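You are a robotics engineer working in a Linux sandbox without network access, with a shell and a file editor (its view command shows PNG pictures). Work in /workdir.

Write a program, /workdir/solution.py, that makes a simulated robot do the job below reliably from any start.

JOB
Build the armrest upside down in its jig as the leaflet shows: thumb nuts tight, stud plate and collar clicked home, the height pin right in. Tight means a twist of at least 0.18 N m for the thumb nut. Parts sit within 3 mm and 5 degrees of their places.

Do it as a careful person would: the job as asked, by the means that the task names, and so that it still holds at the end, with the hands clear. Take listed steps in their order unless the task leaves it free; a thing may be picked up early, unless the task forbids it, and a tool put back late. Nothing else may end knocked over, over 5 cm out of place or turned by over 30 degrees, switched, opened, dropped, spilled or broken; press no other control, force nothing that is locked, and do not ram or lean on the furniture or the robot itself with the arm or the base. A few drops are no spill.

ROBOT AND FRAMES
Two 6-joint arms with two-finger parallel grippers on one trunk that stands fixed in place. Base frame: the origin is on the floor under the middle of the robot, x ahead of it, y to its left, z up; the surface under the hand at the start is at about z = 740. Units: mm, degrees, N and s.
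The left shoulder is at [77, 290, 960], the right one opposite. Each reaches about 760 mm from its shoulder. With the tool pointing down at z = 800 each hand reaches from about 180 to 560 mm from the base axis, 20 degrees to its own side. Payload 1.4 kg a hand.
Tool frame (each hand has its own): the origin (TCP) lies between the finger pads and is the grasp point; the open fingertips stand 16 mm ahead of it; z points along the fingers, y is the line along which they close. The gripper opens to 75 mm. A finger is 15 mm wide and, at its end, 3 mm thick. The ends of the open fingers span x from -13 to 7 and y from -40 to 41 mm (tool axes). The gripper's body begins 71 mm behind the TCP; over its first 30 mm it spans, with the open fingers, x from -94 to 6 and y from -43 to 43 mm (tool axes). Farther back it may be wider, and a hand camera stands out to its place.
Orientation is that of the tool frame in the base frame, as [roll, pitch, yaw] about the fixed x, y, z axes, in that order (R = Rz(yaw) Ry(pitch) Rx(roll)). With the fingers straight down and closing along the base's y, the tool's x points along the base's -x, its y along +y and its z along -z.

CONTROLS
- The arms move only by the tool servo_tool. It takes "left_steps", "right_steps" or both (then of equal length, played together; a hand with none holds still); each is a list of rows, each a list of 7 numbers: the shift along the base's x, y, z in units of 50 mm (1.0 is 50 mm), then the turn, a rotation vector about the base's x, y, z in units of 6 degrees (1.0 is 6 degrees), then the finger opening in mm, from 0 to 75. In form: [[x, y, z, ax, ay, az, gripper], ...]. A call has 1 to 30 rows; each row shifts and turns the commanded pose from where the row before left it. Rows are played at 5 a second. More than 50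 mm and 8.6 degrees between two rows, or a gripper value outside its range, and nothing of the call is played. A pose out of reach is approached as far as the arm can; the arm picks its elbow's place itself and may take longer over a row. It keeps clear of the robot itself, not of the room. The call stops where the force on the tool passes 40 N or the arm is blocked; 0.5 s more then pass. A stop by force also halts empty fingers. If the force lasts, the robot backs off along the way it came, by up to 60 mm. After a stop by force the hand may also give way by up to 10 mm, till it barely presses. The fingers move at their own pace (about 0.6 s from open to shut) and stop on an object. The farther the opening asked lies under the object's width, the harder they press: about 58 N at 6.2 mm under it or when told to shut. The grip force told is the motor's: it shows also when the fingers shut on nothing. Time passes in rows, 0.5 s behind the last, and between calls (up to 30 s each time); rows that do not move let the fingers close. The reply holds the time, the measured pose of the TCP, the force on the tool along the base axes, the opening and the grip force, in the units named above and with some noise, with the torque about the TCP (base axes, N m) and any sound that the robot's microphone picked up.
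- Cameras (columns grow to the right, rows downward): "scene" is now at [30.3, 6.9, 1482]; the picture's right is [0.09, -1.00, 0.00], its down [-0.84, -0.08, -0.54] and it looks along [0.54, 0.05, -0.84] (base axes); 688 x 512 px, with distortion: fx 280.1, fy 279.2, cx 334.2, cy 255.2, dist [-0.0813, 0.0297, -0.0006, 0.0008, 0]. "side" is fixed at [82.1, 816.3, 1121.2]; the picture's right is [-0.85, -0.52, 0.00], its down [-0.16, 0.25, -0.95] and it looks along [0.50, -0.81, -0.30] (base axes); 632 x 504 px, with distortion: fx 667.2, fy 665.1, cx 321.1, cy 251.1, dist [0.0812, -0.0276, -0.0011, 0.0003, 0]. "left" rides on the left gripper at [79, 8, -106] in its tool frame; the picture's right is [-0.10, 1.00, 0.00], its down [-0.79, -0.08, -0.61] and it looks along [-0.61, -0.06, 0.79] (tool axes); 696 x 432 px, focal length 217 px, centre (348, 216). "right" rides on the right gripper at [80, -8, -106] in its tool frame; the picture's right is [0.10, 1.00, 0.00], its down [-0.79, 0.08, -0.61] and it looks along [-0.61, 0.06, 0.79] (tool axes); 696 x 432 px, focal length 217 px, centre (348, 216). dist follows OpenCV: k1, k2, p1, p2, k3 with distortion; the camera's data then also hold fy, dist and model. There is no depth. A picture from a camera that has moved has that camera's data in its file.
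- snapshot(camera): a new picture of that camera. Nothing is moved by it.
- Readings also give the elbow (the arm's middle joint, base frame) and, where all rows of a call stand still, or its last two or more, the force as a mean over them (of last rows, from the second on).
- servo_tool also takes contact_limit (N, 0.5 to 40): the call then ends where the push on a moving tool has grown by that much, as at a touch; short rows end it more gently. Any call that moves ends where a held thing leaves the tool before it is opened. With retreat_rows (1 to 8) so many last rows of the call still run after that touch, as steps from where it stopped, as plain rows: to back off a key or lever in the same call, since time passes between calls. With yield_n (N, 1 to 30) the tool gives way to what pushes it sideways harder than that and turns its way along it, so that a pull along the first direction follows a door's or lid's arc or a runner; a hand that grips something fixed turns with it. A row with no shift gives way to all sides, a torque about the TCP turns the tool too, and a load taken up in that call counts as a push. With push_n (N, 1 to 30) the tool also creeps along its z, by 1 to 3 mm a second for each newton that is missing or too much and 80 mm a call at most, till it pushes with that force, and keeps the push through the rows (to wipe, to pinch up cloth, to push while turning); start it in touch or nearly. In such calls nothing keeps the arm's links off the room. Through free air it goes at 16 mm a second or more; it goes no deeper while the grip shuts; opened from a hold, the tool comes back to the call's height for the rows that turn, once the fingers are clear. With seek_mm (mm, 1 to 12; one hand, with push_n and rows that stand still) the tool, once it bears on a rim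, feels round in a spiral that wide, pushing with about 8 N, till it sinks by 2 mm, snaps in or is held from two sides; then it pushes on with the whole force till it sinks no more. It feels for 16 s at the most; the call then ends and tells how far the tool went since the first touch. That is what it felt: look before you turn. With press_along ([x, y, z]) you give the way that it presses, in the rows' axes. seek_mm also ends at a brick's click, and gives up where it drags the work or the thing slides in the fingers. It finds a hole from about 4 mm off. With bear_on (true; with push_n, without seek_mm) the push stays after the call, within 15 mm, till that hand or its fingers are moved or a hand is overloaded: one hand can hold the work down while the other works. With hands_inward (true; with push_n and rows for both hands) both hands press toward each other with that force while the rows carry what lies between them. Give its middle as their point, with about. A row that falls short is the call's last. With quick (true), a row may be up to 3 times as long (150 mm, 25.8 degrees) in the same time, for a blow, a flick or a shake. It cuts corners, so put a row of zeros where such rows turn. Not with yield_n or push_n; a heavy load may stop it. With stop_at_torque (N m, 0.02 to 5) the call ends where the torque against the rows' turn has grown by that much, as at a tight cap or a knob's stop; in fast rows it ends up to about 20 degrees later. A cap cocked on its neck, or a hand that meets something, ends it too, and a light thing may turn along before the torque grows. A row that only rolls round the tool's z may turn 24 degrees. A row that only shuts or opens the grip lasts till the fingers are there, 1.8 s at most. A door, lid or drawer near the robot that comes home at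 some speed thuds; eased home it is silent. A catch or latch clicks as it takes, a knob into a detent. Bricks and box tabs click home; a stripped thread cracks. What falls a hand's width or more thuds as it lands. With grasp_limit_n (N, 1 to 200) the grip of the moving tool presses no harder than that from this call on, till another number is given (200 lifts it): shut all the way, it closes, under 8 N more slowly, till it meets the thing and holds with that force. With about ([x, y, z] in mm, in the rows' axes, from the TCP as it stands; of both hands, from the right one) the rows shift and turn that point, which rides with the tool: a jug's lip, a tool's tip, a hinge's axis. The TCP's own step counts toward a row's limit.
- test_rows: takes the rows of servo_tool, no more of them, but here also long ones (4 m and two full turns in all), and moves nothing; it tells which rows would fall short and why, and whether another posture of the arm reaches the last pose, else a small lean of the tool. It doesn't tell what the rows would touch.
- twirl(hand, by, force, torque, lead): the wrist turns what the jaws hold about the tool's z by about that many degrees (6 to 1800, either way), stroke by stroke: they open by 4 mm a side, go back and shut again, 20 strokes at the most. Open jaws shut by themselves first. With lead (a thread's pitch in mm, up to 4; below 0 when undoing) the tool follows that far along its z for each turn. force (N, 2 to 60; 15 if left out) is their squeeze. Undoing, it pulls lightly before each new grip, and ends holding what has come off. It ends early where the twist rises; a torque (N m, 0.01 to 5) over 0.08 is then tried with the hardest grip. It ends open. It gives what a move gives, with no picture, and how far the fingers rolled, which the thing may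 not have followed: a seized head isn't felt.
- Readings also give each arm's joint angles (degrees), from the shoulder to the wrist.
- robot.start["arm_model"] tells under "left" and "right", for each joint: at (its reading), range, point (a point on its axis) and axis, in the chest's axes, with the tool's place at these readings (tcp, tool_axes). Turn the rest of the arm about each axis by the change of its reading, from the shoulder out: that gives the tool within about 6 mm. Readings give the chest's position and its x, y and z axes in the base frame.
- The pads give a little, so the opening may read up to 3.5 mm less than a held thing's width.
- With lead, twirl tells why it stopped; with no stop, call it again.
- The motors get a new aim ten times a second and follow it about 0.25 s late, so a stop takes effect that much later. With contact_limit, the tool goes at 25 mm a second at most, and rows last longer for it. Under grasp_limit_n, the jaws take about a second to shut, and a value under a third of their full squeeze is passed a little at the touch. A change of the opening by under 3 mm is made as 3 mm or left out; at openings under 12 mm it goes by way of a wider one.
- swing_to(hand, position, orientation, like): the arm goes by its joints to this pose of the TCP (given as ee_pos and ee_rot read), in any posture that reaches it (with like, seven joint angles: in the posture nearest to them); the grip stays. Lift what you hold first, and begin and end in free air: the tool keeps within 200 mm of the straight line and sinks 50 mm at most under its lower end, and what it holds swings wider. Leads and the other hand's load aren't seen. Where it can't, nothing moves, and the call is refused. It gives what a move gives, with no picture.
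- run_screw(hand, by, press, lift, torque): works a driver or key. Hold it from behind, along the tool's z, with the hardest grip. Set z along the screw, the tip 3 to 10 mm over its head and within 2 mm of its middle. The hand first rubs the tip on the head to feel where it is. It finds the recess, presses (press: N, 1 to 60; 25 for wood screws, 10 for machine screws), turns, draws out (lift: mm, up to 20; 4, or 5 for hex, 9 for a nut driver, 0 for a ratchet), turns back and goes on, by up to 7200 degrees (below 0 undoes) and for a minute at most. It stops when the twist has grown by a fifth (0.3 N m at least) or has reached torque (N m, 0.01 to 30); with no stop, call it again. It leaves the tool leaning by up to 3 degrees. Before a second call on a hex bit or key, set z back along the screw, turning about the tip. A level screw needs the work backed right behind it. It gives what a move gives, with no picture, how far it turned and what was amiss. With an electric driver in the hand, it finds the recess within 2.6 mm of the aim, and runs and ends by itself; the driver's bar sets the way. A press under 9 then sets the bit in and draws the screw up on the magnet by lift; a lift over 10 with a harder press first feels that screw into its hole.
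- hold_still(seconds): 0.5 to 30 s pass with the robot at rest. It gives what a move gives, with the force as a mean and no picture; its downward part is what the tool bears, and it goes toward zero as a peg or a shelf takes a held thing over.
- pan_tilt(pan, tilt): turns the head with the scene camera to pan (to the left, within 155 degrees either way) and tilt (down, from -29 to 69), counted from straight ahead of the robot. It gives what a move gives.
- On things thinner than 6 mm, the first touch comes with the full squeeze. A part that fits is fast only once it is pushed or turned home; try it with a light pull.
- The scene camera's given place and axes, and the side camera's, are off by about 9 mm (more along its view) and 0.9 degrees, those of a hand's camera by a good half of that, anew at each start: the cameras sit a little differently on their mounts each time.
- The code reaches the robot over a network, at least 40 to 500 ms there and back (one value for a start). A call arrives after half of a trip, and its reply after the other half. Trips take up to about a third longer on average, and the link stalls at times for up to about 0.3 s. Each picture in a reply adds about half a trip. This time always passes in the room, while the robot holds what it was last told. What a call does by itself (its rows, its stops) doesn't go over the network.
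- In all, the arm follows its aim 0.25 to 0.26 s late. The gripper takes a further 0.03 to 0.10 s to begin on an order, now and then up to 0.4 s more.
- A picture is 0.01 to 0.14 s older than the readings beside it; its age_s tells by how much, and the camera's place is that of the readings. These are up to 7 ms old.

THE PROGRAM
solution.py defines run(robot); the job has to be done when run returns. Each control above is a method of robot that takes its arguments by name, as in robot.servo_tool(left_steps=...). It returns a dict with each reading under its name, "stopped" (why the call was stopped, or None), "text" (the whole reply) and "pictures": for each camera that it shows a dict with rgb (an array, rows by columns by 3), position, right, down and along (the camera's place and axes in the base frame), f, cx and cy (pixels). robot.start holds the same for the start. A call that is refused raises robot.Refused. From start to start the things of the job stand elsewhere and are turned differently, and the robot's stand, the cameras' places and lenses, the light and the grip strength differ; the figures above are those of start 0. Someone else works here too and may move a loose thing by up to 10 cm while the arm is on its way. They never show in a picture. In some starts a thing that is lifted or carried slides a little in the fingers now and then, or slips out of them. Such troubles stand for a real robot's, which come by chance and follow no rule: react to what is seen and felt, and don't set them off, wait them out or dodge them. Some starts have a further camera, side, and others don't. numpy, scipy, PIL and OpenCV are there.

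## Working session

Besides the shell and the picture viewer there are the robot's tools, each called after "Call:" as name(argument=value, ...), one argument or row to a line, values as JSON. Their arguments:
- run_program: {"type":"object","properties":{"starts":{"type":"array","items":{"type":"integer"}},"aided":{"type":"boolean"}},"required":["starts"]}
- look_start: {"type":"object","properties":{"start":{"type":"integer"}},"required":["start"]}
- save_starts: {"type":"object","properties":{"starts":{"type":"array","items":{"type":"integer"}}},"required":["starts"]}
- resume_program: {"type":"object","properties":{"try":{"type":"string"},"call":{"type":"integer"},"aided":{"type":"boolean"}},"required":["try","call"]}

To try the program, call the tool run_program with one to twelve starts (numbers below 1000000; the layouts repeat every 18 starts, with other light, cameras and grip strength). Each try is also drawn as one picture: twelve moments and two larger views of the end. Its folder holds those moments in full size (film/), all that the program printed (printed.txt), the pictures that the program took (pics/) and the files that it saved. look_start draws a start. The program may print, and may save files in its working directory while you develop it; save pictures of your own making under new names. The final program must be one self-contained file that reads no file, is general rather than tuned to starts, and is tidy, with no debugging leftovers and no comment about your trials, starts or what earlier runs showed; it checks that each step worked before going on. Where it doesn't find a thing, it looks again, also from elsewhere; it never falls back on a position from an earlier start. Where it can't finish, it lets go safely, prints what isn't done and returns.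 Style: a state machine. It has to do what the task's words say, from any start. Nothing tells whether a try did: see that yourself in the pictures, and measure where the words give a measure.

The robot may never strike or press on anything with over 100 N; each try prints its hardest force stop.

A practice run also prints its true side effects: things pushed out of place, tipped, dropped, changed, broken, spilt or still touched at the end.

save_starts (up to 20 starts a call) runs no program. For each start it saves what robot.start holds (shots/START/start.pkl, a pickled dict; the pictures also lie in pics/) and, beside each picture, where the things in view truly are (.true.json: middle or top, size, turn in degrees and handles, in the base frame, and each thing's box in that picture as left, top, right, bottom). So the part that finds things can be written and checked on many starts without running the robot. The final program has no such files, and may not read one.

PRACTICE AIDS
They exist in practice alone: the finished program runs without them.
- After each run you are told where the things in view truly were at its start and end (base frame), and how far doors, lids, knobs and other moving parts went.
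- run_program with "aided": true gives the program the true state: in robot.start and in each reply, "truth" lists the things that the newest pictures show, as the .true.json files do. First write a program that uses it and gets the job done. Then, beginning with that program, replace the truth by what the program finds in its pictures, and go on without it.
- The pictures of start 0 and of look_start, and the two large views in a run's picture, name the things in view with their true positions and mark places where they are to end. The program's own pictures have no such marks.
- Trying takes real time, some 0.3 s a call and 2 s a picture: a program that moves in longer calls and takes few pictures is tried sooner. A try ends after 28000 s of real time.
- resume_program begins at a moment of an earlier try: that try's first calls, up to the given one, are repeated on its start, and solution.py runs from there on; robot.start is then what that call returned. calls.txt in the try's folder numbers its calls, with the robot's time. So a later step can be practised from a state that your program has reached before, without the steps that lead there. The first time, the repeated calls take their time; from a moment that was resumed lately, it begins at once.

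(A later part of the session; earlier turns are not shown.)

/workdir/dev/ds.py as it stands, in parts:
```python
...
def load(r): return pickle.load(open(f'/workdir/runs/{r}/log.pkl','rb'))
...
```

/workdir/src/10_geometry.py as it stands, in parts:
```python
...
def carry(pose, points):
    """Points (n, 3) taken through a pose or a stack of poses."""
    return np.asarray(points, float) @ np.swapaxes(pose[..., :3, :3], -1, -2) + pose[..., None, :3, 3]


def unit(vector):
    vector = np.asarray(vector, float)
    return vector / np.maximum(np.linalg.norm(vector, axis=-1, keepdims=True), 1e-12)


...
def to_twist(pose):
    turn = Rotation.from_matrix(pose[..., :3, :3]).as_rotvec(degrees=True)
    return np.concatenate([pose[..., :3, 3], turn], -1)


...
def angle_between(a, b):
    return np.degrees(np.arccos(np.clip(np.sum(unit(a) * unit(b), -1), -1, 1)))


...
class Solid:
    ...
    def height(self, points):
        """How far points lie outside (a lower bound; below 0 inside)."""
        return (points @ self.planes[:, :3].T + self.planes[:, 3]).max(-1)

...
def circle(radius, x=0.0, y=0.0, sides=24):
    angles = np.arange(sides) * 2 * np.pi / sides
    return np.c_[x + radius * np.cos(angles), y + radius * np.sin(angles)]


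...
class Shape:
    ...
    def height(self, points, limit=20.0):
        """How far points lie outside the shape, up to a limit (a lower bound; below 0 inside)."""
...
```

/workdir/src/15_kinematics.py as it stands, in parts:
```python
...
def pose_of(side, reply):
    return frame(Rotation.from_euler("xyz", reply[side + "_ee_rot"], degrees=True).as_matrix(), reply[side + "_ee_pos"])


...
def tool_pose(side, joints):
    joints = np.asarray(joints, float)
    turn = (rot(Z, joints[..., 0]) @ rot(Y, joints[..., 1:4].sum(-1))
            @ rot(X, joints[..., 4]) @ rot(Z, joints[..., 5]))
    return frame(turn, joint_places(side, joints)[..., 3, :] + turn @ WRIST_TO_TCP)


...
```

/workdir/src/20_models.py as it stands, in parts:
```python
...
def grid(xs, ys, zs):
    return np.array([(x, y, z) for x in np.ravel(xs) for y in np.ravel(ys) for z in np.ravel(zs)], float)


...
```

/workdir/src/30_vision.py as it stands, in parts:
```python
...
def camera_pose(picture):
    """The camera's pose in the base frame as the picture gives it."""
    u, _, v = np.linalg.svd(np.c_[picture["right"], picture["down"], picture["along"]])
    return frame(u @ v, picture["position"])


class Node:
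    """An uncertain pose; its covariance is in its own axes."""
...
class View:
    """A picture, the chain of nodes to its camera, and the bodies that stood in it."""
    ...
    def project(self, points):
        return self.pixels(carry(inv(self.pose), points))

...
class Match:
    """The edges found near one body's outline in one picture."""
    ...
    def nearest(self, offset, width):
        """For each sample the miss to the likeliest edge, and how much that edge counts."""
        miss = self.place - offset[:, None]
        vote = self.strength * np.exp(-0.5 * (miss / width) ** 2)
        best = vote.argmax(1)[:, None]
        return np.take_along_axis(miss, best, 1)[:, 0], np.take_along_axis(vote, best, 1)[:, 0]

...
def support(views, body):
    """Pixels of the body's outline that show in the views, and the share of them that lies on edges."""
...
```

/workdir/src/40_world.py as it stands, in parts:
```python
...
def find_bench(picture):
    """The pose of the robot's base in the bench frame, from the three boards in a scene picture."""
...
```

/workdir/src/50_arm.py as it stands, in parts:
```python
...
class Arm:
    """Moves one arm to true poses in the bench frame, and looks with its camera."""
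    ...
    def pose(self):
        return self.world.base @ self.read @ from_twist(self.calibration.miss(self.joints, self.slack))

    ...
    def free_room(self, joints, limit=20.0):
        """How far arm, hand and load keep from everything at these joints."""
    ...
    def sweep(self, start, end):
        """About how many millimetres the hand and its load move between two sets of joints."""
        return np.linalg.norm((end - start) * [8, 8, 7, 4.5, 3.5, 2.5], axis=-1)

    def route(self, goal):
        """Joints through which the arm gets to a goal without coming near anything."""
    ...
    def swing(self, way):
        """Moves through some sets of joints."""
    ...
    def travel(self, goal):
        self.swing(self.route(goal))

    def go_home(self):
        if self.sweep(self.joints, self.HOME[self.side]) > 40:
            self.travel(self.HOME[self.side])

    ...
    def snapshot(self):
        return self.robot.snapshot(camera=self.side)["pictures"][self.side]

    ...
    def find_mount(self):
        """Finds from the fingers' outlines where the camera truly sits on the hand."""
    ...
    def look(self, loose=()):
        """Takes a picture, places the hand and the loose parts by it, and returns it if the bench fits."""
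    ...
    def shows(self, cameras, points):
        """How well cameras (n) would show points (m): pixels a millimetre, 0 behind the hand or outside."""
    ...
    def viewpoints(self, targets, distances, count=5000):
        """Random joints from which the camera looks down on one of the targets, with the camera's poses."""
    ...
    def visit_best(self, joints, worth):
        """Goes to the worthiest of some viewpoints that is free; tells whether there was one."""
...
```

```bash
cd /workdir; cat src/50_arm.py; cat dev/lib.py dev/ds.py; cat solution.py
```

```text
# ---------------------------------------------------------------- one arm with its camera

class Trouble(Exception):
    """Something went otherwise than planned; the step is to be looked at anew."""


class Calibration:
    """Learns from pictures of the bench how the true pose of a tool differs from its reading."""

    SWAYS = [(30.0, np.inf, 1.2, 0.25), (8.0, 4.0, 0.5, 0.12)]  # reach in joint degrees and in pictures, mm, degrees
    JITTER = spread(0.2, 0.05)
    PLAY = np.array([0.14, 0.05, 0.03, 0.03, 0.02, 0.02])

    def __init__(self, side):
        self.side = side
        self.joints, self.rows, self.misses, self.noises, self.times = [], [], [], [], []
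        self.weights = np.zeros(self.features(np.zeros(6), np.zeros(6)).shape[1])
        self.count = 0

    def features(self, joints, slack):
        """Twists of the tool for one standard deviation of each cause: the stand, zero points, flex, play, mount."""
        pose, slopes = tool_pose(self.side, joints), joint_slopes(self.side, joints)
        back = np.swapaxes(pose[..., :3, :3], -1, -2)
        axes = np.broadcast_to(np.eye(3), back.shape)
        load = np.einsum("...k,...kj->...j", pose[..., 2, :3], slopes[..., :3, :]) / [9, 8, 6, 4, 3, 3]
        return np.concatenate([
            np.concatenate([back, 0 * back], -2) * [9, 9, 3],
            twist_of_turns(pose, np.array([500, 0, TABLE_HEIGHT]), axes) * [0.2, 0.2, 1.0],
            slopes * [0.6, 1.3, 1.3, 2.3, 1.5, 2.5],
            slopes * load[..., None, :] * 0.8,
            slopes * slack[..., None, :] * 0.05,
            np.broadcast_to(np.sqrt(spread(1.0, 0.35)), slopes.shape)], -1)

    def sway(self, joints, time):
        """Covariance of the unexplained rest with that of each sample (..., samples, 6)."""
        far = np.sum(((joints[..., None, :] - np.array(self.joints)) * [1, 1, 1, 0.7, 0.7, 0.4]) ** 2, -1)
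        age = np.abs(np.asarray(time)[..., None] - np.array(self.times))
        return sum(np.exp(-0.5 * far / reach ** 2 - age / memory)[..., None] * np.diag(spread(mm, degrees))
                   for reach, memory, mm, degrees in self.SWAYS)

    def play(self, joints, slack):
        return (joint_slopes(self.side, joints) @ (slack * self.PLAY)[..., None])[..., 0]

    def learn(self, joints, slack, miss, noise):
        samples = self.joints, self.rows, self.misses, self.noises, self.times
        new = joints, self.features(joints, slack), miss - self.play(joints, slack), noise + self.JITTER, self.count
        for kept, value in zip(samples, new):
            kept.append(value)
            if len(kept) > 70:
                del kept[12]
        self.count += 1
        n, rows = len(self.joints), np.vstack(self.rows)
        cov = np.einsum("ijk,kl->ikjl", self.sway(np.array(self.joints), self.times), np.eye(6))
        cov[np.arange(n), :, np.arange(n)] += self.noises
        self.info = np.linalg.inv(cov.reshape(6 * n, 6 * n) + rows @ rows.T)
        self.pulls = (self.info @ np.concatenate(self.misses)).reshape(n, 6)
        self.weights = rows.T @ self.pulls.ravel()

    def miss(self, joints, slack):
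        """The twist from the read pose to the true one."""
        miss = self.features(joints, slack) @ self.weights + self.play(joints, slack)
        return miss + np.sum(self.sway(joints, self.count - 0.5) * self.pulls, -2) if self.joints else miss

    def doubt(self, joints, slack):
        row = self.features(joints, slack)
        cov = row @ row.T + self.JITTER + sum(spread(mm, degrees) for _, _, mm, degrees in self.SWAYS)
        if self.joints:
            shared = row @ np.vstack(self.rows).T + np.hstack([np.diag(s) for s in self.sway(joints, self.count - 0.5)])
            cov = cov - shared @ self.info @ shared.T
        return cov


def steps_between(poses):
    """Shifts and turns (base axes) that lead from each pose to the next."""
    turns = Rotation.from_matrix(poses[1:, :3, :3] @ np.swapaxes(poses[:-1, :3, :3], 1, 2))
    return np.c_[np.diff(poses[:, :3, 3], axis=0), turns.as_rotvec(degrees=True)]


def straight(start, end, shares):
    """Poses along the straight way between two poses."""
    return start @ from_twist(np.asarray(shares)[:, None] * to_twist(inv(start) @ end))


def eased(count):
    """Shares of a way for so many rows, with a gentle start and end."""
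    weights = np.minimum(np.minimum(np.arange(1, count + 1), np.arange(count, 0, -1)), 2.5)
    return np.r_[0, np.cumsum(weights)] / weights.sum()


class Arm:
    """Moves one arm to true poses in the bench frame, and looks with its camera."""

    HOME = {"left": np.array([25, -5, 112, 73, 0, 0.0]), "right": np.array([-5, -15, 115, 73, 0, 0.0])}
    MARGIN = 11.0

    def __init__(self, robot, side):
        self.robot, self.side = robot, side
        self.world = self.other = None
        self.calibration = Calibration(side)
        self.dice = np.random.default_rng(1)
        self.mount = self.given_mount = None
        self.held = self.hold = None
        self.order = 75.0
        self.slack, self.joints = np.zeros(6), joints_of(side, robot.start)
        self.note(robot.start)

    # ------------------------------------------------ readings

    def note(self, reply):
        self.reply = reply
        self.gap = reply[self.side + "_finger_gap"]
        self.note_pose(pose_of(self.side, reply))

    def note_pose(self, read):
        self.read = read
        self.note_joints(solve_joints(self.side, read)[0])

    def note_joints(self, joints):
        """The links lag behind the motors by the play of the gears."""
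        self.slack = np.clip(self.slack - (joints - self.joints) / 0.15, -1, 1)
        self.joints = joints

    @property
    def pose(self):
        return self.world.base @ self.read @ from_twist(self.calibration.miss(self.joints, self.slack))

    def pose_at(self, joints):
        return self.world.base @ tool_pose(self.side, joints) @ from_twist(self.calibration.miss(joints, 0 * joints))

    def aim(self, poses):
        """The readings at which the tool is truly at these poses, their joints, and the room to the limits."""
        wanted = inv(self.world.base) @ poses
        joints, room = solve_joints(self.side, wanted)
        for _ in range(2):
            read = wanted @ inv(from_twist(self.calibration.miss(joints, 0 * joints)))
            joints, room = solve_joints(self.side, read)
        return read, joints, room

    def reaches(self, poses):
        """Joints and room for many poses; those far out of reach are not worked out exactly."""
        joints, room = solve_joints(self.side, inv(self.world.base) @ poses)
        close = np.flatnonzero(room > -22)
        for first in range(0, len(close), 1000):
            some = close[first:first + 1000]
            _, joints[some], room[some] = self.aim(poses[some])
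        return joints, room

    # ------------------------------------------------ room to move

    def balls(self, joints):
        centres, radii = link_balls(self.side, joints)
        hand = carry(tool_pose(self.side, joints), [(-44, 0, -110), (-40, 0, -55), (-5, 0, -10), (80, 0, -115)])
        return carry(self.world.base, np.concatenate([centres, hand], -2)), np.r_[radii, 55, 70, 50, 35]

    def link_room(self, joints, limit=20.0):
        """How far the links keep from the bench and the other arm, and the hand from its own arm."""
        centres, radii = self.balls(joints)
        room = np.full(len(joints), limit)
        for body in self.world.obstacles(but=[self.held]):
            height = body.shape.height(carry(inv(body.pose), centres[:, 2:-4]), 70 + limit) - radii[2:-4]
            room = np.minimum(room, height.min(1))
        others, other_radii = self.other.balls(self.other.joints)
        between = np.linalg.norm(centres[:, :, None] - others, axis=3) - radii[:, None] - other_radii
        own = np.linalg.norm(centres[:, -4:, None] - centres[:, None, :8], axis=3) - radii[-4:, None] - radii[:8]
        return np.minimum(room, np.minimum(between.min((1, 2)) - 10, own.min((1, 2))))

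    def free_room(self, joints, limit=20.0):
        """How far arm, hand and load keep from everything at these joints."""
        poses, bodies = self.pose_at(joints), self.world.obstacles(but=[self.held])
        room = np.minimum(self.link_room(joints, limit),
                          Probe.of_hand(self.side, self.gap).clearance(poses, bodies, limit))
        if self.held:
            load = Probe.of_shape(self.held.kind.shape, self.hold.pose)
            centres, radii = self.balls(joints)
            own = load.height(carry(inv(poses), centres[:, :11]), 70 + limit) - radii[:11]
            room = np.minimum(room, np.minimum(load.clearance(poses, bodies, limit), own.min(1)))
        return room

    def sweep(self, start, end):
        """About how many millimetres the hand and its load move between two sets of joints."""
        return np.linalg.norm((end - start) * [8, 8, 7, 4.5, 3.5, 2.5], axis=-1)

    def route(self, goal):
        """Joints through which the arm gets to a goal without coming near anything."""
        start = self.joints
        ends = np.minimum(self.free_room(np.array([start, goal])), self.MARGIN) - 0.5

        def free(a, b):
            joints = np.linspace(a, b, int(self.sweep(a, b) / 12) + 2)
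            need = np.minimum(ends[0] + 0.08 * self.sweep(start, joints), ends[1] + 0.08 * self.sweep(goal, joints))
            need = np.minimum(need, self.MARGIN)
            return all((self.free_room(joints[k::3], self.MARGIN) >= need[k::3]).all() for k in range(min(3, len(joints))))

        if free(start, goal):
            return [goal]
        trees = [[start]], [[goal]]
        for attempt in range(40):
            vias = start + self.dice.uniform(0, 1, (12, 1)) * (goal - start) + [0, -8, 0, 4, 0, 0]
            vias += self.dice.normal(size=(12, 6)) * [5, 8, 10, 10, 10, 15] * (0.6 + attempt / 12)
            vias = np.clip(vias, JOINT_RANGE[:, 0] + [6, 6, 25, 6, 15, 6], JOINT_RANGE[:, 1] - [6, 6, 15, 6, 15, 6])
            vias = vias[self.free_room(vias) > self.MARGIN + 3]
            for via in sorted(vias, key=lambda via: self.sweep(start, via) + self.sweep(via, goal))[:4]:
                joined = []
                for tree in trees:
                    nearest = min(tree, key=lambda way: self.sweep(way[-1], via))
                    way = next((way + [via] for way in (tree[0], nearest)[:len(tree)] if free(way[-1], via)), None)
                    if way:
                        tree.append(way)
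                        joined.append(way)
                if len(joined) == 2:
                    return joined[0][1:] + joined[1][-2::-1]
        raise Trouble(f"the {self.side} arm finds no free way")

    # ------------------------------------------------ moves

    def play(self, steps, **options):
        """Plays shifts and turns (base axes, mm and degrees); tells why they were stopped, if they were."""
        rows = np.c_[np.asarray(steps, float) / [50, 50, 50, 6, 6, 6], np.full(len(steps), self.order)].tolist()
        for first in range(0, len(rows), 30):
            self.note(self.robot.servo_tool(**{self.side + "_steps": rows[first:first + 30]}, **options))
            if self.reply["stopped"]:
                break
        return self.reply["stopped"]

    def swing(self, way):
        """Moves through some sets of joints."""
        corners = np.array([self.joints] + list(way))
        lengths = np.r_[0, np.cumsum(self.sweep(corners[:-1], corners[1:]) + 1e-6)]
        most = np.array([36, 8.0] if self.held is None else [28, 7.0])
        for count in range(1, 400):
            joints = np.array([np.interp(eased(count) * lengths[-1], lengths, column) for column in corners.T]).T
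            steps = steps_between(tool_pose(self.side, joints))
            if (np.linalg.norm(steps.reshape(-1, 2, 3), axis=2) < most).all():
                break
        slack = self.slack
        stopped = self.play(steps)
        if stopped:
            raise Trouble(f"the {self.side} arm was stopped on its way: {stopped}")
        reached = self.joints
        self.slack, self.joints = slack, joints[0]
        for passed in joints[1:]:
            self.note_joints(passed)
        self.joints = reached
        if apart(self.read, tool_pose(self.side, corners[-1]))[0] > 25:
            raise Trouble(f"the {self.side} arm fell short")

    def travel(self, goal):
        self.swing(self.route(goal))

    def go_home(self):
        if self.sweep(self.joints, self.HOME[self.side]) > 40:
            self.travel(self.HOME[self.side])

    def line(self, pose, pace=15.0, gain=1.0, **options):
        """Moves straight to a true pose, by at most so many millimetres a row."""
        wanted = inv(self.world.base) @ pose
        joints = self.joints
        slack = self.slack
        for _ in range(3):
            read = wanted @ inv(from_twist(self.calibration.miss(joints, slack)))
            joints = solve_joints(self.side, read)[0]
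            slack = np.clip(self.slack - (joints - self.joints) / 0.15, -1, 1)
        distance, angle = apart(self.read, read)
        count = int(max(distance / pace, angle / min(pace / 2, 6))) + 1
        return self.play(steps_between(straight(self.read, read, gain * eased(count + (count > 2)))), **options)

    def arrive(self, pose, within=1.5, tries=4, pace=15.0):
        """Moves straight to a pose and makes up for what friction and sag hold back."""
        for attempt in range(tries):
            distance, angle = apart(self.pose, pose)
            if max(distance, 1.5 * angle) < within:
                break
            stopped = self.line(pose, pace, gain=1.0 if distance > 3 else 0.75)
            if stopped:
                raise Trouble(f"the {self.side} hand was stopped: {stopped}")

    def grip(self, opening, **options):
        self.order = float(np.clip(opening, 0, 75))
        self.play(np.zeros((1, 6)), **options)

    # ------------------------------------------------ the camera

    def snapshot(self):
        return self.robot.snapshot(camera=self.side)["pictures"][self.side]

    def hand_bodies(self, tool, trust=0.0):
        return ([Body(FINGERS[sign], [tool, Node(shift(y=sign * self.gap / 2))], trust, 0.9 * (trust == 0)) for sign in (1, -1)]
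                + [Body(PALM_SHAPE, [tool], 0, 1)])

    def find_mount(self):
        """Finds from the fingers' outlines where the camera truly sits on the hand."""
        tool, views = Node(np.eye(4)), []
        mount = Node(None, spread(4.5, 0.3))
        for opening in (30, 75):
            self.grip(opening)
            self.play(np.zeros((2, 6)))
            picture = self.snapshot()
            views.append(View(picture, [tool, mount], self.hand_bodies(tool, trust=1.0)))
        mount.pose = self.given_mount = inv(self.read) @ camera_pose(picture)
        fit = Fit(views, [mount])
        fit.capture(30)
        fit.capture(8)
        fit.settle()
        self.mount = Node(mount.pose)
        self.lens = views[0]
        return min(support(views, finger)[1] for view in views for finger in view.bodies[:2] for views in [[view]]) > 0.4

    def look(self, loose=()):
        """Takes a picture, places the hand and the loose parts by it, and returns it if the bench fits."""
        picture = self.snapshot()
        self.note_pose(camera_pose(picture) @ inv(self.given_mount))
        start, doubt = self.pose, self.calibration.doubt(self.joints, self.slack)
        tool = Node(start)
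        bodies = [body for body in self.world.in_sight() if not self.held or body is not self.held.body]
        view = View(picture, [tool, self.mount], bodies + self.hand_bodies(tool) + self.other.as_seen())
        if self.held:
            self.held.body = Body(self.held.kind.shape, [tool, self.hold])
            view.bodies.append(self.held.body)
        nodes = [part.node for part in loose if part.body]
        before = [node.pose for node in nodes]
        for widen in (1.5, 5.0):
            tool.pose, tool.cov = start, doubt * widen ** 2
            for node, pose in zip(nodes, before):
                node.pose = pose
            fit = Fit([view], [tool] + nodes + self.world.leaflet.chain)
            Fit([view.without(loose)], [tool]).capture(int(np.clip(3.5 * np.sqrt(np.trace(tool.cov)), 6, 44)))
            for part in loose:
                if part.body and np.trace(part.node.cov) > 1.5:
                    Fit([view], [part.node]).capture(int(np.clip(2.5 * np.sqrt(np.trace(part.node.cov)), 6, 30)))
            fit.settle()
            counts = np.array([support([view], body) for body in [self.world.bench] + [p.body for p in self.world.lying()]])
            view.quality = counts[:, 0] @ counts[:, 1] / max(counts[:, 0].sum(), 1)
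            if view.quality > 0.42 and counts[:, 0].sum() > 500:
                break
        else:
            for node, pose in zip(nodes, before):
                node.pose = pose
            tool.pose = start
            return None
        for node in nodes:
            node.cov = fit.cov_of(node) + spread(0.15, 0.15)
        tool.cov = fit.cov_of(tool)
        self.calibration.learn(self.joints, self.slack, to_twist(inv(self.world.base @ self.read) @ tool.pose), tool.cov)
        return view

    def as_seen(self):
        """The hand as a thing in the way of the other camera."""
        return [Body(BODY_ROOM[self.side], [Node(self.pose)], 0, 25)]

    def shows(self, cameras, points):
        """How well cameras (n) would show points (m): pixels a millimetre, 0 behind the hand or outside."""
        mask = np.ones(self.lens.size[::-1], np.uint8)
        for body in self.hand_bodies(Node(np.eye(4))) + ([Body(self.held.kind.shape, [self.hold])] if self.held else []):
            for solid in body.shape.solids:
                corners = self.lens.pixels(carry(inv(self.mount.pose) @ body.pose, solid.points))
                cv2.fillConvexPoly(mask, cv2.convexHull(np.clip(corners, -3000, 3000).astype(np.int32)), 0)
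        mask = cv2.erode(mask, np.ones((17, 17)), borderValue=0)
        seen = carry(inv(cameras), points)
        pixels = np.clip(self.lens.pixels(seen), 0, self.lens.size - 1).astype(int)
        return mask[pixels[..., 1], pixels[..., 0]] * (seen[..., 2] > 30) * self.lens.focal[0] / np.linalg.norm(seen, axis=-1)

    def viewpoints(self, targets, distances, count=5000):
        """Random joints from which the camera looks down on one of the targets, with the camera's poses."""
        uniform = self.dice.uniform
        ray = unit(np.c_[uniform(-0.7, 0.7, count), uniform(-0.7, -0.15, count), np.ones(count)])
        across = unit(np.cross(Y, ray))
        sight = rot(Z, uniform(0, 360, count)) @ rot(Y, 180 - np.degrees(np.arccos(uniform(0.5, 1, count))))
        turn = sight @ rot(Z, uniform(0, 360, count)) @ np.stack([across, np.cross(ray, across), ray], 1)
        cameras = frame(turn, targets[self.dice.integers(len(targets), size=count)] - sight[..., 2] * uniform(*distances, (count, 1)))
        joints, room = self.reaches(cameras @ inv(self.mount.pose))
        easy = (room > 7) & (np.abs(joints[:, 4]) < 70) & (joints[:, 2] < 155) & (joints[:, 3] > -55)
        return joints[easy], cameras[easy]

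    def visit_best(self, joints, worth):
        """Goes to the worthiest of some viewpoints that is free; tells whether there was one."""
        order = np.argsort(-worth)[:400]
        for first in range(0, len(order), 25):
            some = order[first:first + 25]
            for k in some[(self.free_room(joints[some]) > self.MARGIN + 5) & (worth[some] > 0)][:2]:
                try:
                    self.travel(joints[k])
                    return True
                except Trouble:
                    continue
        return False
import glob,sys,pickle
sys.path.insert(0,'/workdir/dev')
_src=''
for _f in sorted(glob.glob('/workdir/src/*.py')):
    exec(compile(open(_f).read(),_f,'exec'))
from ds import load,sheet
np.set_printoptions(precision=2,suppress=True,linewidth=170)
def pic_pose(p):
    R=np.c_[p['right'],p['down'],p['along']]; u,_,v=np.linalg.svd(R)
    return frame(u@v,p['position'])
def overlay(view,box=None,s=2,gamma=.8,bodies=None,raw=False):
    if box is None: box=(0,0,*view.size)
    box=[int(b) for b in box]
    pad=200; im=cv2.copyMakeBorder(view.rgb,pad,pad,pad,pad,cv2.BORDER_CONSTANT)
    im=im[max(box[1]+pad,0):box[3]+pad,max(box[0]+pad,0):box[2]+pad]
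    im=(255*(im/255.)**gamma).astype(np.uint8)
    im=cv2.resize(im,None,fx=s,fy=s,interpolation=cv2.INTER_CUBIC)
    if raw: return im
    for b in (view.bodies if bodies is None else bodies):
        m=Match(view,b,3,spacing=max(1.5,5/s))
        if not len(m.index): continue
        miss,vote=m.nearest(np.zeros(len(m.index)),.8)
        for p,v in zip(m.pixels,vote):
            c=(0,255,0) if v>.4 else (255,0,255)
            q=((p-box[:2]+.5)*s-.5)
            cv2.circle(im,(int(round(q[0])),int(round(q[1]))),1 if s>=3 else 0,c,-1)
    return im
def around(view,p,r):
    c=view.project([p])[0]; return (c[0]-r,c[1]-r,c[0]+r,c[1]+r)
import pickle,sys,numpy as np
sys.path.insert(0,'/workdir/tmp'); sys.path.insert(0,'/workdir/dev')
from PIL import Image, ImageDraw
def load(r): return pickle.load(open(f'/workdir/runs/{r}/log.pkl','rb'))
def sheet(items,cols,dst,s=1,box=None,gamma=1):
    ims=[]
    for name,a in items:
        if gamma!=1: a=(255*(a/255.)**gamma).astype(np.uint8)
        im=Image.fromarray(a)
        if box: im=im.crop(box)
        if s!=1: im=im.resize((int(im.width*s),int(im.height*s)),Image.BICUBIC)
        ImageDraw.Draw(im).text((2,2),str(name),fill=(255,0,0)); ims.append(im)
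    W=max(i.width for i in ims);H=max(i.height for i in ims)
    m=Image.new('RGB',(W*cols,H*((len(ims)+cols-1)//cols)))
    for i,im in enumerate(ims): m.paste(im,((i%cols)*W,(i//cols)*H))
    m.save(dst)
import sys; sys.path.insert(0,'/workdir/dev')
from kin0 import *
def run(robot):
    x=X(robot)
    for h in HOME: x.goj(h,fk(h,HOME[h]))
    if 'side' in robot.start['pictures'] and abs(robot.start['left_ee_pos'][0]-309.7)<.5:
        for q in pickle.load(open('/workdir/tmp/pairs.pkl','rb')):
            x.g['left']=75; x.goj('left',fk('left',q)); x.snap('side','g75')
            x.r=robot.servo_tool(left_steps=[[0,0,0,0,0,0,20]]*3); x.snap('side','g20')
        x.save(); return
    x.snap('scene','home')
    h='left'
    M=T(rot('z',-30)@rot('y',-22)@rot('z',-50)@DOWN,[480,60,850]); x.goj(h,M); x.snap(h,'s')
    def step(d):
        x.r=robot.servo_tool(left_steps=[[*(np.array(d[:3])/50),*(np.array(d[3:])/6),75]]); C=x.cmd[h].copy(); C[:3,3]+=d[:3]
        C[:3,:3]=Ro.from_rotvec(d[3:],degrees=True).as_matrix()@C[:3,:3]; x.cmd[h]=C; x.snap(h,'s')
    for ax in (0,1,2,5,3):
        for a in (4,1,1,-1,-1,-1,-1,-2,-2,-2,1,1,1,1):
            d=np.zeros(6); d[ax]=a*(1 if ax<3 else .7); step(d)
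    x.save()
```

View /workdir/start0/pics/000_scene.png

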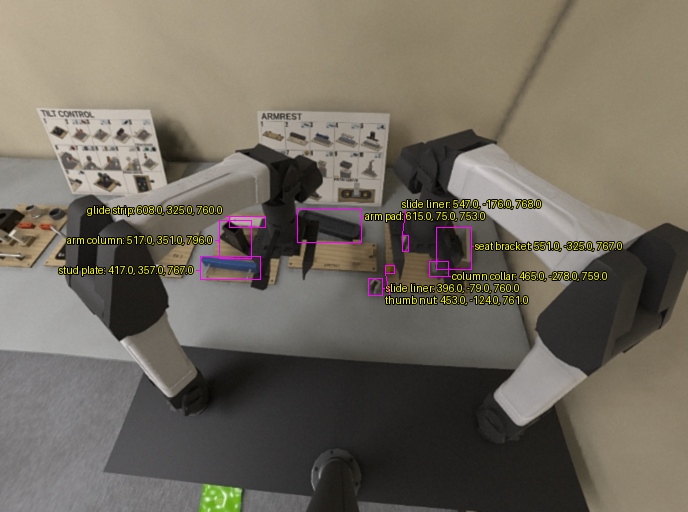

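View /workdir/start0/pics/000_side.png

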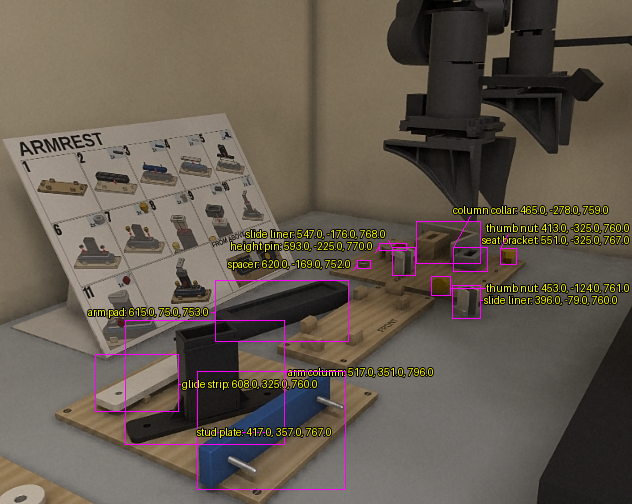

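```bash
cd /workdir; timeout 60 python tmp/lay.py; cat tmp/lay.py; cat tmp/t1.py
```

```text
-- 0 13
  column 517,351,796 y-119 t0; pad 615,75,753 y73 t0; collar 465,-278,759 y-89 t0; strip 608,325,760 y-91 t0; pin 593,-225,770 y-90 t90; bracket 551,-325,767 y-8 t90; liner 396,-79,760 y-33 t180; liner 547,-176,768 y-26 t0; spacer 582,-268,752 y-125 t0; spacer 620,-169,752 y-123 t0; plate 417,357,767 y-94 t90; nut 453,-124,761 y-2 t90; nut 413,-325,760 y-90 t0
-- 1 13
  column 533,331,796 y-91 t0; pad 629,59,753 y93 t0; collar 491,-288,759 y70 t0; strip 608,325,760 y-91 t0; pin 593,-225,770 y-90 t90; bracket 609,-336,767 y115 t90; liner 517,-199,768 y23 t0; liner 616,-153,768 y-43 t0; spacer 471,-146,752 y-44 t0; spacer 518,-133,752 y-50 t0; plate 417,316,767 y-76 t90; nut 413,-265,760 y-90 t0; nut 413,-325,760 y-90 t0
-- 2 13
  column 502,278,796 y-93 t0; pad 303,-114,753 y49 t0; collar 471,-283,759 y-114 t0; strip 608,275,760 y-91 t0; pin 593,-275,770 y-90 t90; bracket 567,-57,753 y-101 t62; liner 497,-209,768 y142 t0; liner 609,-206,768 y77 t0; spacer 531,-288,752 y-164 t0; spacer 548,-222,752 y81 t0; plate 439,272,772 y-93 t0; nut 413,-315,760 y-90 t0; nut 413,-375,760 y-90 t0
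-- 3 13
  column 521,357,796 y-64 t0; pad 677,9,753 y-88 t0; collar 502,-269,759 y-92 t0; strip 608,325,760 y-91 t0; pin 593,-225,770 y-90 t90; bracket 608,-360,751 y-7 t55; liner 504,-153,768 y-110 t0; liner 580,-165,768 y-43 t0; spacer 440,-158,752 y-173 t0; spacer 487,-202,752 y-1 t0; plate 428,325,772 y-90 t0; nut 413,-265,760 y-90 t0; nut 441,-315,760 y-58 t0
-- 4 13
  column 531,223,796 y-95 t0; pad 298,-51,753 y-80 t0; collar 504,-377,759 y-95 t0; strip 608,225,760 y-91 t0; pin 593,-325,770 y-90 t90; bracket 577,-438,751 y134 t61; liner 576,-260,768 y30 t0; liner 496,-290,768 y-119 t0; spacer 628,-260,752 y-39 t0; spacer 528,-237,752 y166 t0; plate 422,226,767 y116 t90; nut 413,-365,760 y-90 t0; nut 413,-425,760 y-90 t0
-- 5 16
  column 532,324,796 y-97 t0; pad 634,40,753 y-97 t0; collar 487,-233,759 y-105 t0; strip 608,325,760 y-91 t0; lever 413,645,771 y180 t90; pin 593,-225,770 y-90 t90; paddle 473,624,768 y90 t91; bracket 613,-131,760 y75 t77; liner 520,-198,760 y-30 t81; liner 592,-323,768 y76 t0; spacer 477,-157,752 y168 t0; spacer 544,-236,752 y-93 t0; guide 543,550,756 y-90 t0; plate 436,330,772 y-91 t0; nut 413,-265,760 y-90 t0; nut 413,-325,760 y-90 t0
-- 6 13
  column 591,303,796 y-84 t0; pad 364,-2,753 y-137 t0; collar 551,-289,759 y-94 t0; strip 658,275,760 y-91 t0; pin 643,-275,770 y-90 t90; bracket 666,-177,764 y-67 t90; liner 559,-216,768 y77 t0; liner 481,-189,768 y-141 t0; spacer 483,-255,752 y41 t0; spacer 618,-220,752 y93 t0; plate 465,229,767 y81 t90; nut 463,-315,760 y-90 t0; nut 463,-375,760 y-90 t0
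-- 7 13
  column 522,225,796 y-92 t0; pad 335,-56,753 y71 t0; collar 488,-376,759 y-66 t0; strip 608,225,760 y-91 t0; pin 593,-325,770 y-90 t90; bracket 684,-482,767 y57 t97; liner 414,-281,768 y-132 t0; liner 585,-373,768 y-86 t0; spacer 664,-282,749 y-108 t33; spacer 572,-245,752 y-29 t0; plate 459,214,767 y86 t90; nut 478,-267,760 y48 t0; nut 422,-392,760 y82 t0
-- 8 16
  column 573,249,796 y-109 t0; pad 702,-22,753 y-105 t0; collar 529,-353,759 y-97 t0; strip 658,275,760 y-91 t0; lever 463,595,771 y180 t90; pin 643,-275,770 y-90 t90; paddle 523,574,768 y90 t91; bracket 455,-103,764 y127 t94; liner 525,-219,768 y81 t0; liner 521,-270,768 y117 t0; spacer 575,-271,752 y132 t0; spacer 475,-219,752 y-146 t0; guide 593,500,756 y-90 t0; plate 485,329,767 y87 t90; nut 463,-315,760 y-90 t0; nut 463,-375,760 y-90 t0
-- 9 13
  column 534,327,796 y94 t0; pad 619,51,753 y81 t0; collar 501,-303,759 y-85 t0; strip 608,325,760 y-91 t0; pin 593,-225,770 y-90 t90; bracket 627,-351,751 y-151 t61; liner 467,-225,768 y-166 t0; liner 548,-138,768 y-159 t0; spacer 518,-216,752 y-177 t0; spacer 496,-163,752 y153 t0; plate 462,324,772 y-98 t0; nut 423,-256,759 y-171 t64; nut 413,-325,760 y-90 t0
-- 10 13
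  column 515,226,796 y-84 t0; pad 611,-77,753 y-88 t0; collar 485,-405,759 y-95 t0; strip 608,225,760 y-91 t0; pin 585,-326,770 y-89 t92; bracket 668,-329,767 y168 t90; liner 509,-279,768 y42 t0; liner 439,-317,768 y16 t0; spacer 446,-267,752 y154 t0; spacer 595,-406,752 y125 t0; plate 443,224,772 y-89 t0; nut 413,-365,760 y-90 t0; nut 346,-460,753 y-134 t90
-- 11 13
  column 511,267,796 y-91 t0; pad 317,5,753 y-30 t0; collar 475,-318,759 y157 t0; strip 608,275,760 y-91 t0; pin 593,-275,770 y-90 t90; bracket 523,-384,762 y33 t46; liner 588,-228,768 y-9 t0; liner 595,-329,768 y146 t0; spacer 460,-201,752 y-103 t0; spacer 528,-266,752 y164 t0; plate 442,275,772 y-94 t0; nut 413,-315,760 y-90 t0; nut 477,-260,760 y79 t0
-- 12 13
  column 524,329,796 y-100 t0; pad 287,6,753 y36 t0; collar 506,-313,759 y95 t0; strip 608,325,760 y-91 t0; pin 593,-225,770 y-90 t90; bracket 639,-302,764 y-172 t90; liner 551,-160,768 y-8 t0; liner 430,-222,768 y-8 t0; spacer 627,-181,752 y-68 t0; spacer 494,-162,752 y-26 t0; plate 447,320,772 y-89 t0; nut 494,-213,760 y91 t0; nut 413,-325,760 y-90 t0
-- 13 16
  column 513,273,796 y96 t0; pad 612,-7,753 y-85 t0; collar 494,-335,759 y-85 t0; strip 608,275,760 y-91 t0; lever 413,595,771 y180 t90; pin 593,-275,770 y-90 t90; paddle 473,574,768 y90 t91; bracket 655,-305,767 y-166 t97; liner 562,-207,768 y7 t0; liner 432,-218,768 y88 t0; spacer 535,-269,752 y-131 t0; spacer 487,-227,752 y1 t0; guide 543,500,756 y-90 t0; plate 428,273,772 y-90 t0; nut 413,-315,760 y-90 t0; nut 413,-375,760 y-90 t0
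-- 14 13
  column 511,267,796 y98 t0; pad 349,-16,753 y-88 t0; collar 471,-309,759 y-93 t0; strip 608,275,760 y-91 t0; pin 593,-275,770 y-90 t90; bracket 561,-368,753 y-1 t53; liner 523,-201,768 y-41 t0; liner 595,-216,768 y-91 t0; spacer 627,-344,752 y-172 t0; spacer 474,-228,752 y82 t0; plate 429,279,772 y-89 t0; nut 425,-241,760 y-142 t0; nut 413,-375,760 y-90 t0
-- 15 16
  column 592,276,796 y-92 t0; pad 373,33,753 y-132 t0; collar 545,-302,759 y-101 t0; strip 658,275,760 y-91 t0; lever 463,595,771 y180 t90; pin 643,-275,770 y-90 t90; cap 527,652,768 y-170 t86; bracket 453,-113,751 y17 t61; liner 542,-152,760 y-107 t0; liner 519,-229,768 y-47 t0; spacer 629,-210,752 y63 t0; spacer 460,-271,752 y-80 t0; guide 593,500,756 y-90 t0; plate 500,275,772 y-82 t0; nut 415,-348,752 y-109 t180; nut 463,-375,760 y-90 t0
-- 16 13
  column 534,274,796 y-85 t0; pad 314,-67,753 y-6 t0; collar 465,-342,759 y-95 t0; strip 608,275,760 y-91 t0; pin 593,-275,770 y-90 t90; bracket 639,-385,747 y124 t58; liner 513,-220,768 y86 t0; liner 466,-268,768 y169 t0; spacer 445,-209,752 y114 t0; spacer 583,-226,752 y5 t0; plate 450,268,767 y-98 t90; nut 413,-315,760 y-90 t0; nut 413,-375,760 y-90 t0
-- 17 14
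  column 672,-41,796 y45 t0; pad 337,-187,753 y63 t0; collar 239,-449,759 y-101 t0; strip 730,-129,760 y-136 t0; pin 332,-508,770 y-135 t90; leaflet 607,-491,873 y-133 t0; bracket 246,-602,751 y84 t61; liner 303,-389,768 y-56 t0; liner 395,-479,768 y29 t0; spacer 248,-329,752 y-137 t0; spacer 341,-424,752 y98 t0; plate 603,-2,772 y-135 t0; nut 205,-348,760 y169 t0; nut 133,-451,760 y-135 t0
import json,glob,numpy as np,sys
sys.path.insert(0,'dev')
from lib import *
for s in range(18):
    T={}
    for f in sorted(glob.glob(f'shots/{s}/pics/*.true.json')):
        for t in json.load(open(f))['things']:
            T[(t['name'],tuple(t['centre']))]=t
    g=[t for t in T.values() if t['name']=='glide strip']
    print('--',s,len(T))
    print('  '+'; '.join(f"{t['name'].split()[-1]} {int(t['centre'][0])},{int(t['centre'][1])},{int(t['centre'][2])} y{int(t['yaw'])} t{t['tilt']}" for t in sorted(T.values(),key=lambda t:t['name'])))
import sys,time; sys.path.insert(0,'dev')
from lib import *
for r in ('006_start0','006_start2','006_start15','007_start2','007_start4'):
    t=time.time(); w=find_bench(load(r)[0]['pic']); print(r,to_twist(inv(w.base)),to_twist(inv(w.base)@w.leaflet.pose@shift(96.5)),round(time.time()-t,1))
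for s in (1,3,5,6,7,8,9,10,17,35,53):
    st=pickle.load(open(f'shots/{s}/start.pkl','rb')); w=find_bench(st['pictures']['scene']); print(s,st['head pan, tilt'],w and (to_twist(inv(w.base)),to_twist(inv(w.base)@w.leaflet.pose@shift(96.5))))
```

```bash
cd /workdir; python - <<'E'
import re
p='src/50_arm.py'; s=open(p).read()
s=s.replace("return min(support(views, finger)[1] for view in views for finger in view.bodies[:2] for views in [[view]]) > 0.4",
"return min(support([view], finger)[1] for view in views for finger in view.bodies[:2]) > 0.4")
open(p,'w').write(s)
E
cat > src/60_survey.py <<'E'
# ---------------------------------------------------------------- looking over the bench

def open_ground(world):
    """Spots on the table where a loose part may lie."""
    spots = grid(np.arange(-280, 231, 30), np.arange(-510, 421, 30), 15)
    return spots[world.leaflet.shape.height(carry(inv(world.leaflet.pose), spots)) > 5]


def survey(arms, spots, wanted=2.2, most=18, distances=(170, 300)):
    """Pictures that show every spot from several sides."""
    views, seen, need = [], [], np.full(len(spots), wanted)
    for _ in range(most):
        offers = []
        for arm in arms:
            joints, cameras = arm.viewpoints(spots[need > 0.3], distances, 4000)
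            sights = unit(cameras[:, None, :3, 3] - spots)
            gain = np.clip((arm.shows(cameras, spots) - 0.45) / 0.45, 0, 1) * np.clip(sights[..., 2] / 0.6, 0, 1)
            for earlier, amount in seen:
                gain *= 1 - amount * np.clip(1 - angle_between(sights, earlier) / 35, 0, 1)
            worth = np.minimum(gain, need) @ (0.4 + need / wanted) * (1 - arm.sweep(arm.joints, joints) / 6000)
            offers.append((worth.max(initial=0), arm, joints, worth))
        best, arm, joints, worth = max(offers, key=lambda offer: offer[0])
        if best < 0.02 * len(spots):
            break
        if arm.other.sweep(arm.other.joints, arm.HOME[arm.other.side]) > 40 and arm.other.pose[1, 3] * SIDES[arm.side] > -150:
            arm.other.go_home()
        view = arm.look() if arm.visit_best(joints, worth) else None
        if view:
            sights = unit(view.pose[:3, 3] - spots)
            gain = np.clip((arm.shows(view.pose[None], spots)[0] - 0.45) / 0.45, 0, 1) * np.clip(sights[:, 2] / 0.6, 0, 1)
            amount = gain.copy()
            for earlier, share in seen:
                gain *= 1 - share * np.clip(1 - angle_between(sights, earlier) / 35, 0, 1)
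            need = np.maximum(need - gain, 0)
            seen.append((sights, amount))
            views.append(view)
            if need.max() <= 0.3:
                break
    return views
E
cat > dev/devrun.py <<'E'
"""Development wrapper: runs the sources with logging hooks."""
import glob,sys,pickle,time,io,traceback,os
for _f in sorted(glob.glob('/workdir/src/*.py')):
    exec(compile(open(_f).read(),_f,'exec'))
np.set_printoptions(precision=2,suppress=True,linewidth=200)
_G=globals()
def _named():
    d={}
    for k,v in list(_G.items()):
        if isinstance(v,Kind): d['K:'+k]=v; d['S:'+k]=v.shape
        elif isinstance(v,Shape): d['G:'+k]=v
    for s in (1,-1): d[f'F:{s}']=FINGERS[s]
    for s in SIDES: d['B:'+s]=BODY_ROOM[s]
    return d
class _P(pickle.Pickler):
    def __init__(s,f): super().__init__(f); s.ids={id(v):k for k,v in _named().items()}
    def persistent_id(s,o):
        if isinstance(o,Tap): return 'robot'
        return s.ids.get(id(o))
class _U(pickle.Unpickler):
    robot=None
    def find_class(s,m,n):
        if n in _G and m in ('devrun','lib','__main__','builtins') and isinstance(_G[n],type): return _G[n]
        return super().find_class(m,n)
    def persistent_load(s,k): return s.robot if k=='robot' else _named()[k]
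def dump(o,path):
    with open(path,'wb') as f: _P(f).dump(o)
def undump(path,robot=None):
    with open(path,'rb') as f:
        u=_U(f); u.robot=robot; return u.load()
View.__getstate__=lambda s:{k:v for k,v in s.__dict__.items() if k in('chain','bodies','focal','middle','rgb','size','quality','n')}
def _setstate(s,d):
    s.__dict__.update(d); s.smooth=cv2.GaussianBlur(s.rgb.astype(np.float32),(0,0),0.6)
View.__setstate__=_setstate
LOG=None; T0=time.time(); TAP=None
def log(*a):
    if LOG: print(f'[{TAP.n:4d} {TAP.t:6.0f} {time.process_time():5.0f}]',*a,file=LOG,flush=True)
class Tap:
    def __init__(s,robot):
        s.r=robot; s.n=0; s.t=robot.start['time']; s.start=robot.start; s.Refused=robot.Refused; s.pics=0
    def __getattr__(s,k):
        f=getattr(s.r,k)
        def g(**kw):
            r=f(**kw); s.n+=1; s.t=r.get('time',s.t); s.last=r
            if k=='snapshot': s.pics+=1
            else:
                h='left' if 'left_steps' in kw else 'right' if 'right_steps' in kw else kw.get('hand')
                if h:
                    rows=np.array(kw.get(h+'_steps',[[0]*7]))
                    ex={a:b for a,b in kw.items() if not a.endswith('_steps')}
                    txt=[l for l in r['text'].split('\n') if l and not any(l.startswith(p) for p in('time:','left_','right_','chest','head'))]
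                    log('   ',k[:5],h[0],len(rows),rows[:,:6].sum(0)*[50,50,50,6,6,6],'g',rows[-1,6],ex or '','->',np.array(r[h+'_ee_pos']),'F',np.array(r[h+'_contact_force']),'T',np.array(r[h+'_torque']),'gap',r[h+'_finger_gap'],r[h+'_grip_force'],' | '.join(txt))
            return r
        return g
_look=Arm.look
def _logged_look(s,*a,**k):
    before=s.pose; v=_look(s,*a,**k)
    if v is None:
        log('LOOK',s.side,'FAILED'); return v
    v.n=TAP.n; tool=v.chain[0]
    log('look',s.side,'q%.2f'%v.quality,'miss',to_twist(inv(before)@tool.pose),'sd',np.sqrt(np.diag(tool.cov)))
    os.makedirs('views',exist_ok=True); dump(v,f'views/{TAP.n:04d}.pkl')
    return v
def begin(robot):
    global LOG,TAP
    LOG=open('log.txt','w'); TAP=Tap(robot); Arm.look=_logged_look
    return TAP
E
cat > dev/lib.py <<'E'
import sys
sys.path.insert(0,'/workdir/dev')
from devrun import *
from ds import load,sheet
def overlay(view,box=None,s=2,gamma=.8,bodies=None,raw=False):
    if box is None: box=(0,0,*view.size)
    box=[int(b) for b in box]
    pad=200; im=cv2.copyMakeBorder(view.rgb,pad,pad,pad,pad,cv2.BORDER_CONSTANT)
    im=im[max(box[1]+pad,0):box[3]+pad,max(box[0]+pad,0):box[2]+pad]
    if im.size==0: return np.zeros((8,8,3),np.uint8)
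    im=(255*(im/255.)**gamma).astype(np.uint8)
    im=cv2.resize(im,None,fx=s,fy=s,interpolation=cv2.INTER_CUBIC)
    if raw: return im
    for b in (view.bodies if bodies is None else bodies):
        m=Match(view,b,3,spacing=max(1.5,5/s))
        if not len(m.index): continue
        miss,vote=m.nearest(np.zeros(len(m.index)),.8)
        for p,v in zip(m.pixels,vote):
            c=(0,255,0) if v>.4 else (255,0,255)
            q=((p-box[:2]+.5)*s-.5)
            cv2.circle(im,(int(round(q[0])),int(round(q[1]))),1 if s>=3 else 0,c,-1)
    return im
def around(view,p,r):
    c=view.project([p])[0]; return (c[0]-r,c[1]-r,c[0]+r,c[1]+r)
E
cat > solution.py <<'E'
import sys; sys.path.insert(0,'/workdir/dev')
from devrun import *
def run(robot):
    robot=begin(robot)
    arms=[Arm(robot,s) for s in SIDES]
    arms[0].other,arms[1].other=arms[1],arms[0]
    for a in arms: a.swing([a.HOME[a.side]])
    pic=robot.snapshot(camera='scene')['pictures']['scene']
    world=find_bench(pic)
    for a in arms:
        a.world=world; log('mount',a.find_mount(),to_twist(inv(a.given_mount)@a.mount.pose))
    views=survey(arms,open_ground(world))
    print(len(views),'views',robot.n,'calls',robot.pics,'pics',round(time.process_time()),'cpu')
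    dump(dict(arms=arms,world=world,views=views,scene=pic),'survey.pkl')
E
cat > tmp/t2.py <<'E'
import sys,time; sys.path.insert(0,'dev')
from lib import *
class R: pass
st=pickle.load(open('shots/0/start.pkl','rb')); r=R(); r.start=st
w=find_bench(st['pictures']['scene'])
arms=[Arm(r,s) for s in SIDES]; arms[0].other,arms[1].other=arms[1],arms[0]
for a in arms:
    a.world=w; a.joints=a.HOME[a.side]; a.read=tool_pose(a.side,a.joints); p=st['pictures'][a.side]
    a.given_mount=inv(pose_of(a.side,st))@camera_pose(p); a.mount=Node(a.given_mount); a.lens=View(p,[])
a=arms[0]; spots=open_ground(w); print(len(spots))
t=time.time(); j,c=a.viewpoints(spots,(170,300),4000); print(len(j),time.time()-t)
t=time.time(); s=a.shows(c,spots); print(time.time()-t,(s>.6).sum(1).max())
k=np.argmax((s>.6).sum(1)); t=time.time(); print(a.free_room(j[:50]),time.time()-t)
t=time.time(); print(j[k],a.route(j[k]),time.time()-t)
E
timeout 120 python tmp/t2.py
```

```text
561
652 0.022533655166625977
0.03799033164978027 167
[ -42.62   20.    -13.23   -3.1     5.55  -32.    -17.2   -57.47  -17.24 -101.24  -57.41  -43.88   -6.84  -30.33  -57.45  -57.23  -21.63  -47.06  -39.26  -47.94   20.    -57.36  -11.81  -15.76
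   14.37  -29.     20.    -48.81  -57.05  -57.37  -50.19  -57.43  -57.5   -48.37  -57.49   20.    -57.37  -49.62   20.    -27.35  -30.52  -25.19  -28.17  -86.79  -45.71   20.    -15.12  -57.39
  -15.18  -25.74] 0.014265775680541992Traceback (most recent call last):
  File "/workdir/tmp/t2.py", line 14, in <module>
    t=time.time(); print(j[k],a.route(j[k]),time.time()-t)
                              ~~~~~~~^^^^^^
  File "/workdir/src/50_arm.py", line 212, in route
    raise Trouble(f"the {self.side} arm finds no free way")
devrun.Trouble: the left arm finds no free way
```

```bash
cd /workdir; python - <<'E'
p='src/50_arm.py'; s=open(p).read()
s=s.replace("""        order = np.argsort(-worth)[:400]
        for first in range(0, len(order), 25):
            some = order[first:first + 25]
            for k in some[(self.free_room(joints[some]) > self.MARGIN + 5) & (worth[some] > 0)][:2]:
                try:
                    self.travel(joints[k])
                    return True
                except Trouble:
                    continue
        return False
""","""        for k in np.argsort(-worth)[:min(5, np.sum(worth > 0))]:
            try:
                self.travel(joints[k])
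                return True
            except Trouble:
                continue
        return False
""")
s=s.replace("""        return joints[easy], cameras[easy]
""","""        easy = np.flatnonzero(easy)[:700]
        easy = easy[self.free_room(joints[easy], self.MARGIN + 6) > self.MARGIN + 5]
        return joints[easy], cameras[easy]
""").replace("Random joints from which the camera looks down","Random free joints from which the camera looks down").replace("Goes to the worthiest of some viewpoints that is free; tells whether there was one.","Goes to the worthiest of some viewpoints that it finds a way to; tells whether there was one.")
open(p,'w').write(s)
p='src/60_survey.py'; s=open(p).read()
s=s.replace("distances=(170, 300)","distances=(200, 330)")
open(p,'w').write(s)
E
sed -i 's/(170,300)/(200,330)/' tmp/t2.py; timeout 120 python tmp/t2.py
```

```text
561
128 0.12261056900024414
0.005886077880859375 111
[20.   20.   20.   20.   20.   20.   20.   20.   20.   20.   20.   16.78 20.   20.   20.   20.   17.39 20.   20.   20.   18.22 20.   20.   20.   20.   20.   20.   20.   20.   20.   18.58 18.45 20.
 20.   20.   20.   20.   20.   20.   20.   20.   20.   20.   20.   20.   20.   20.   20.   20.   20.  ] 0.007164955139160156
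[-41.32  33.13  81.57  71.28   0.8  -44.01] [array([-41.32,  33.13,  81.57,  71.28,   0.8 , -44.01])] 0.014009475708007812
```

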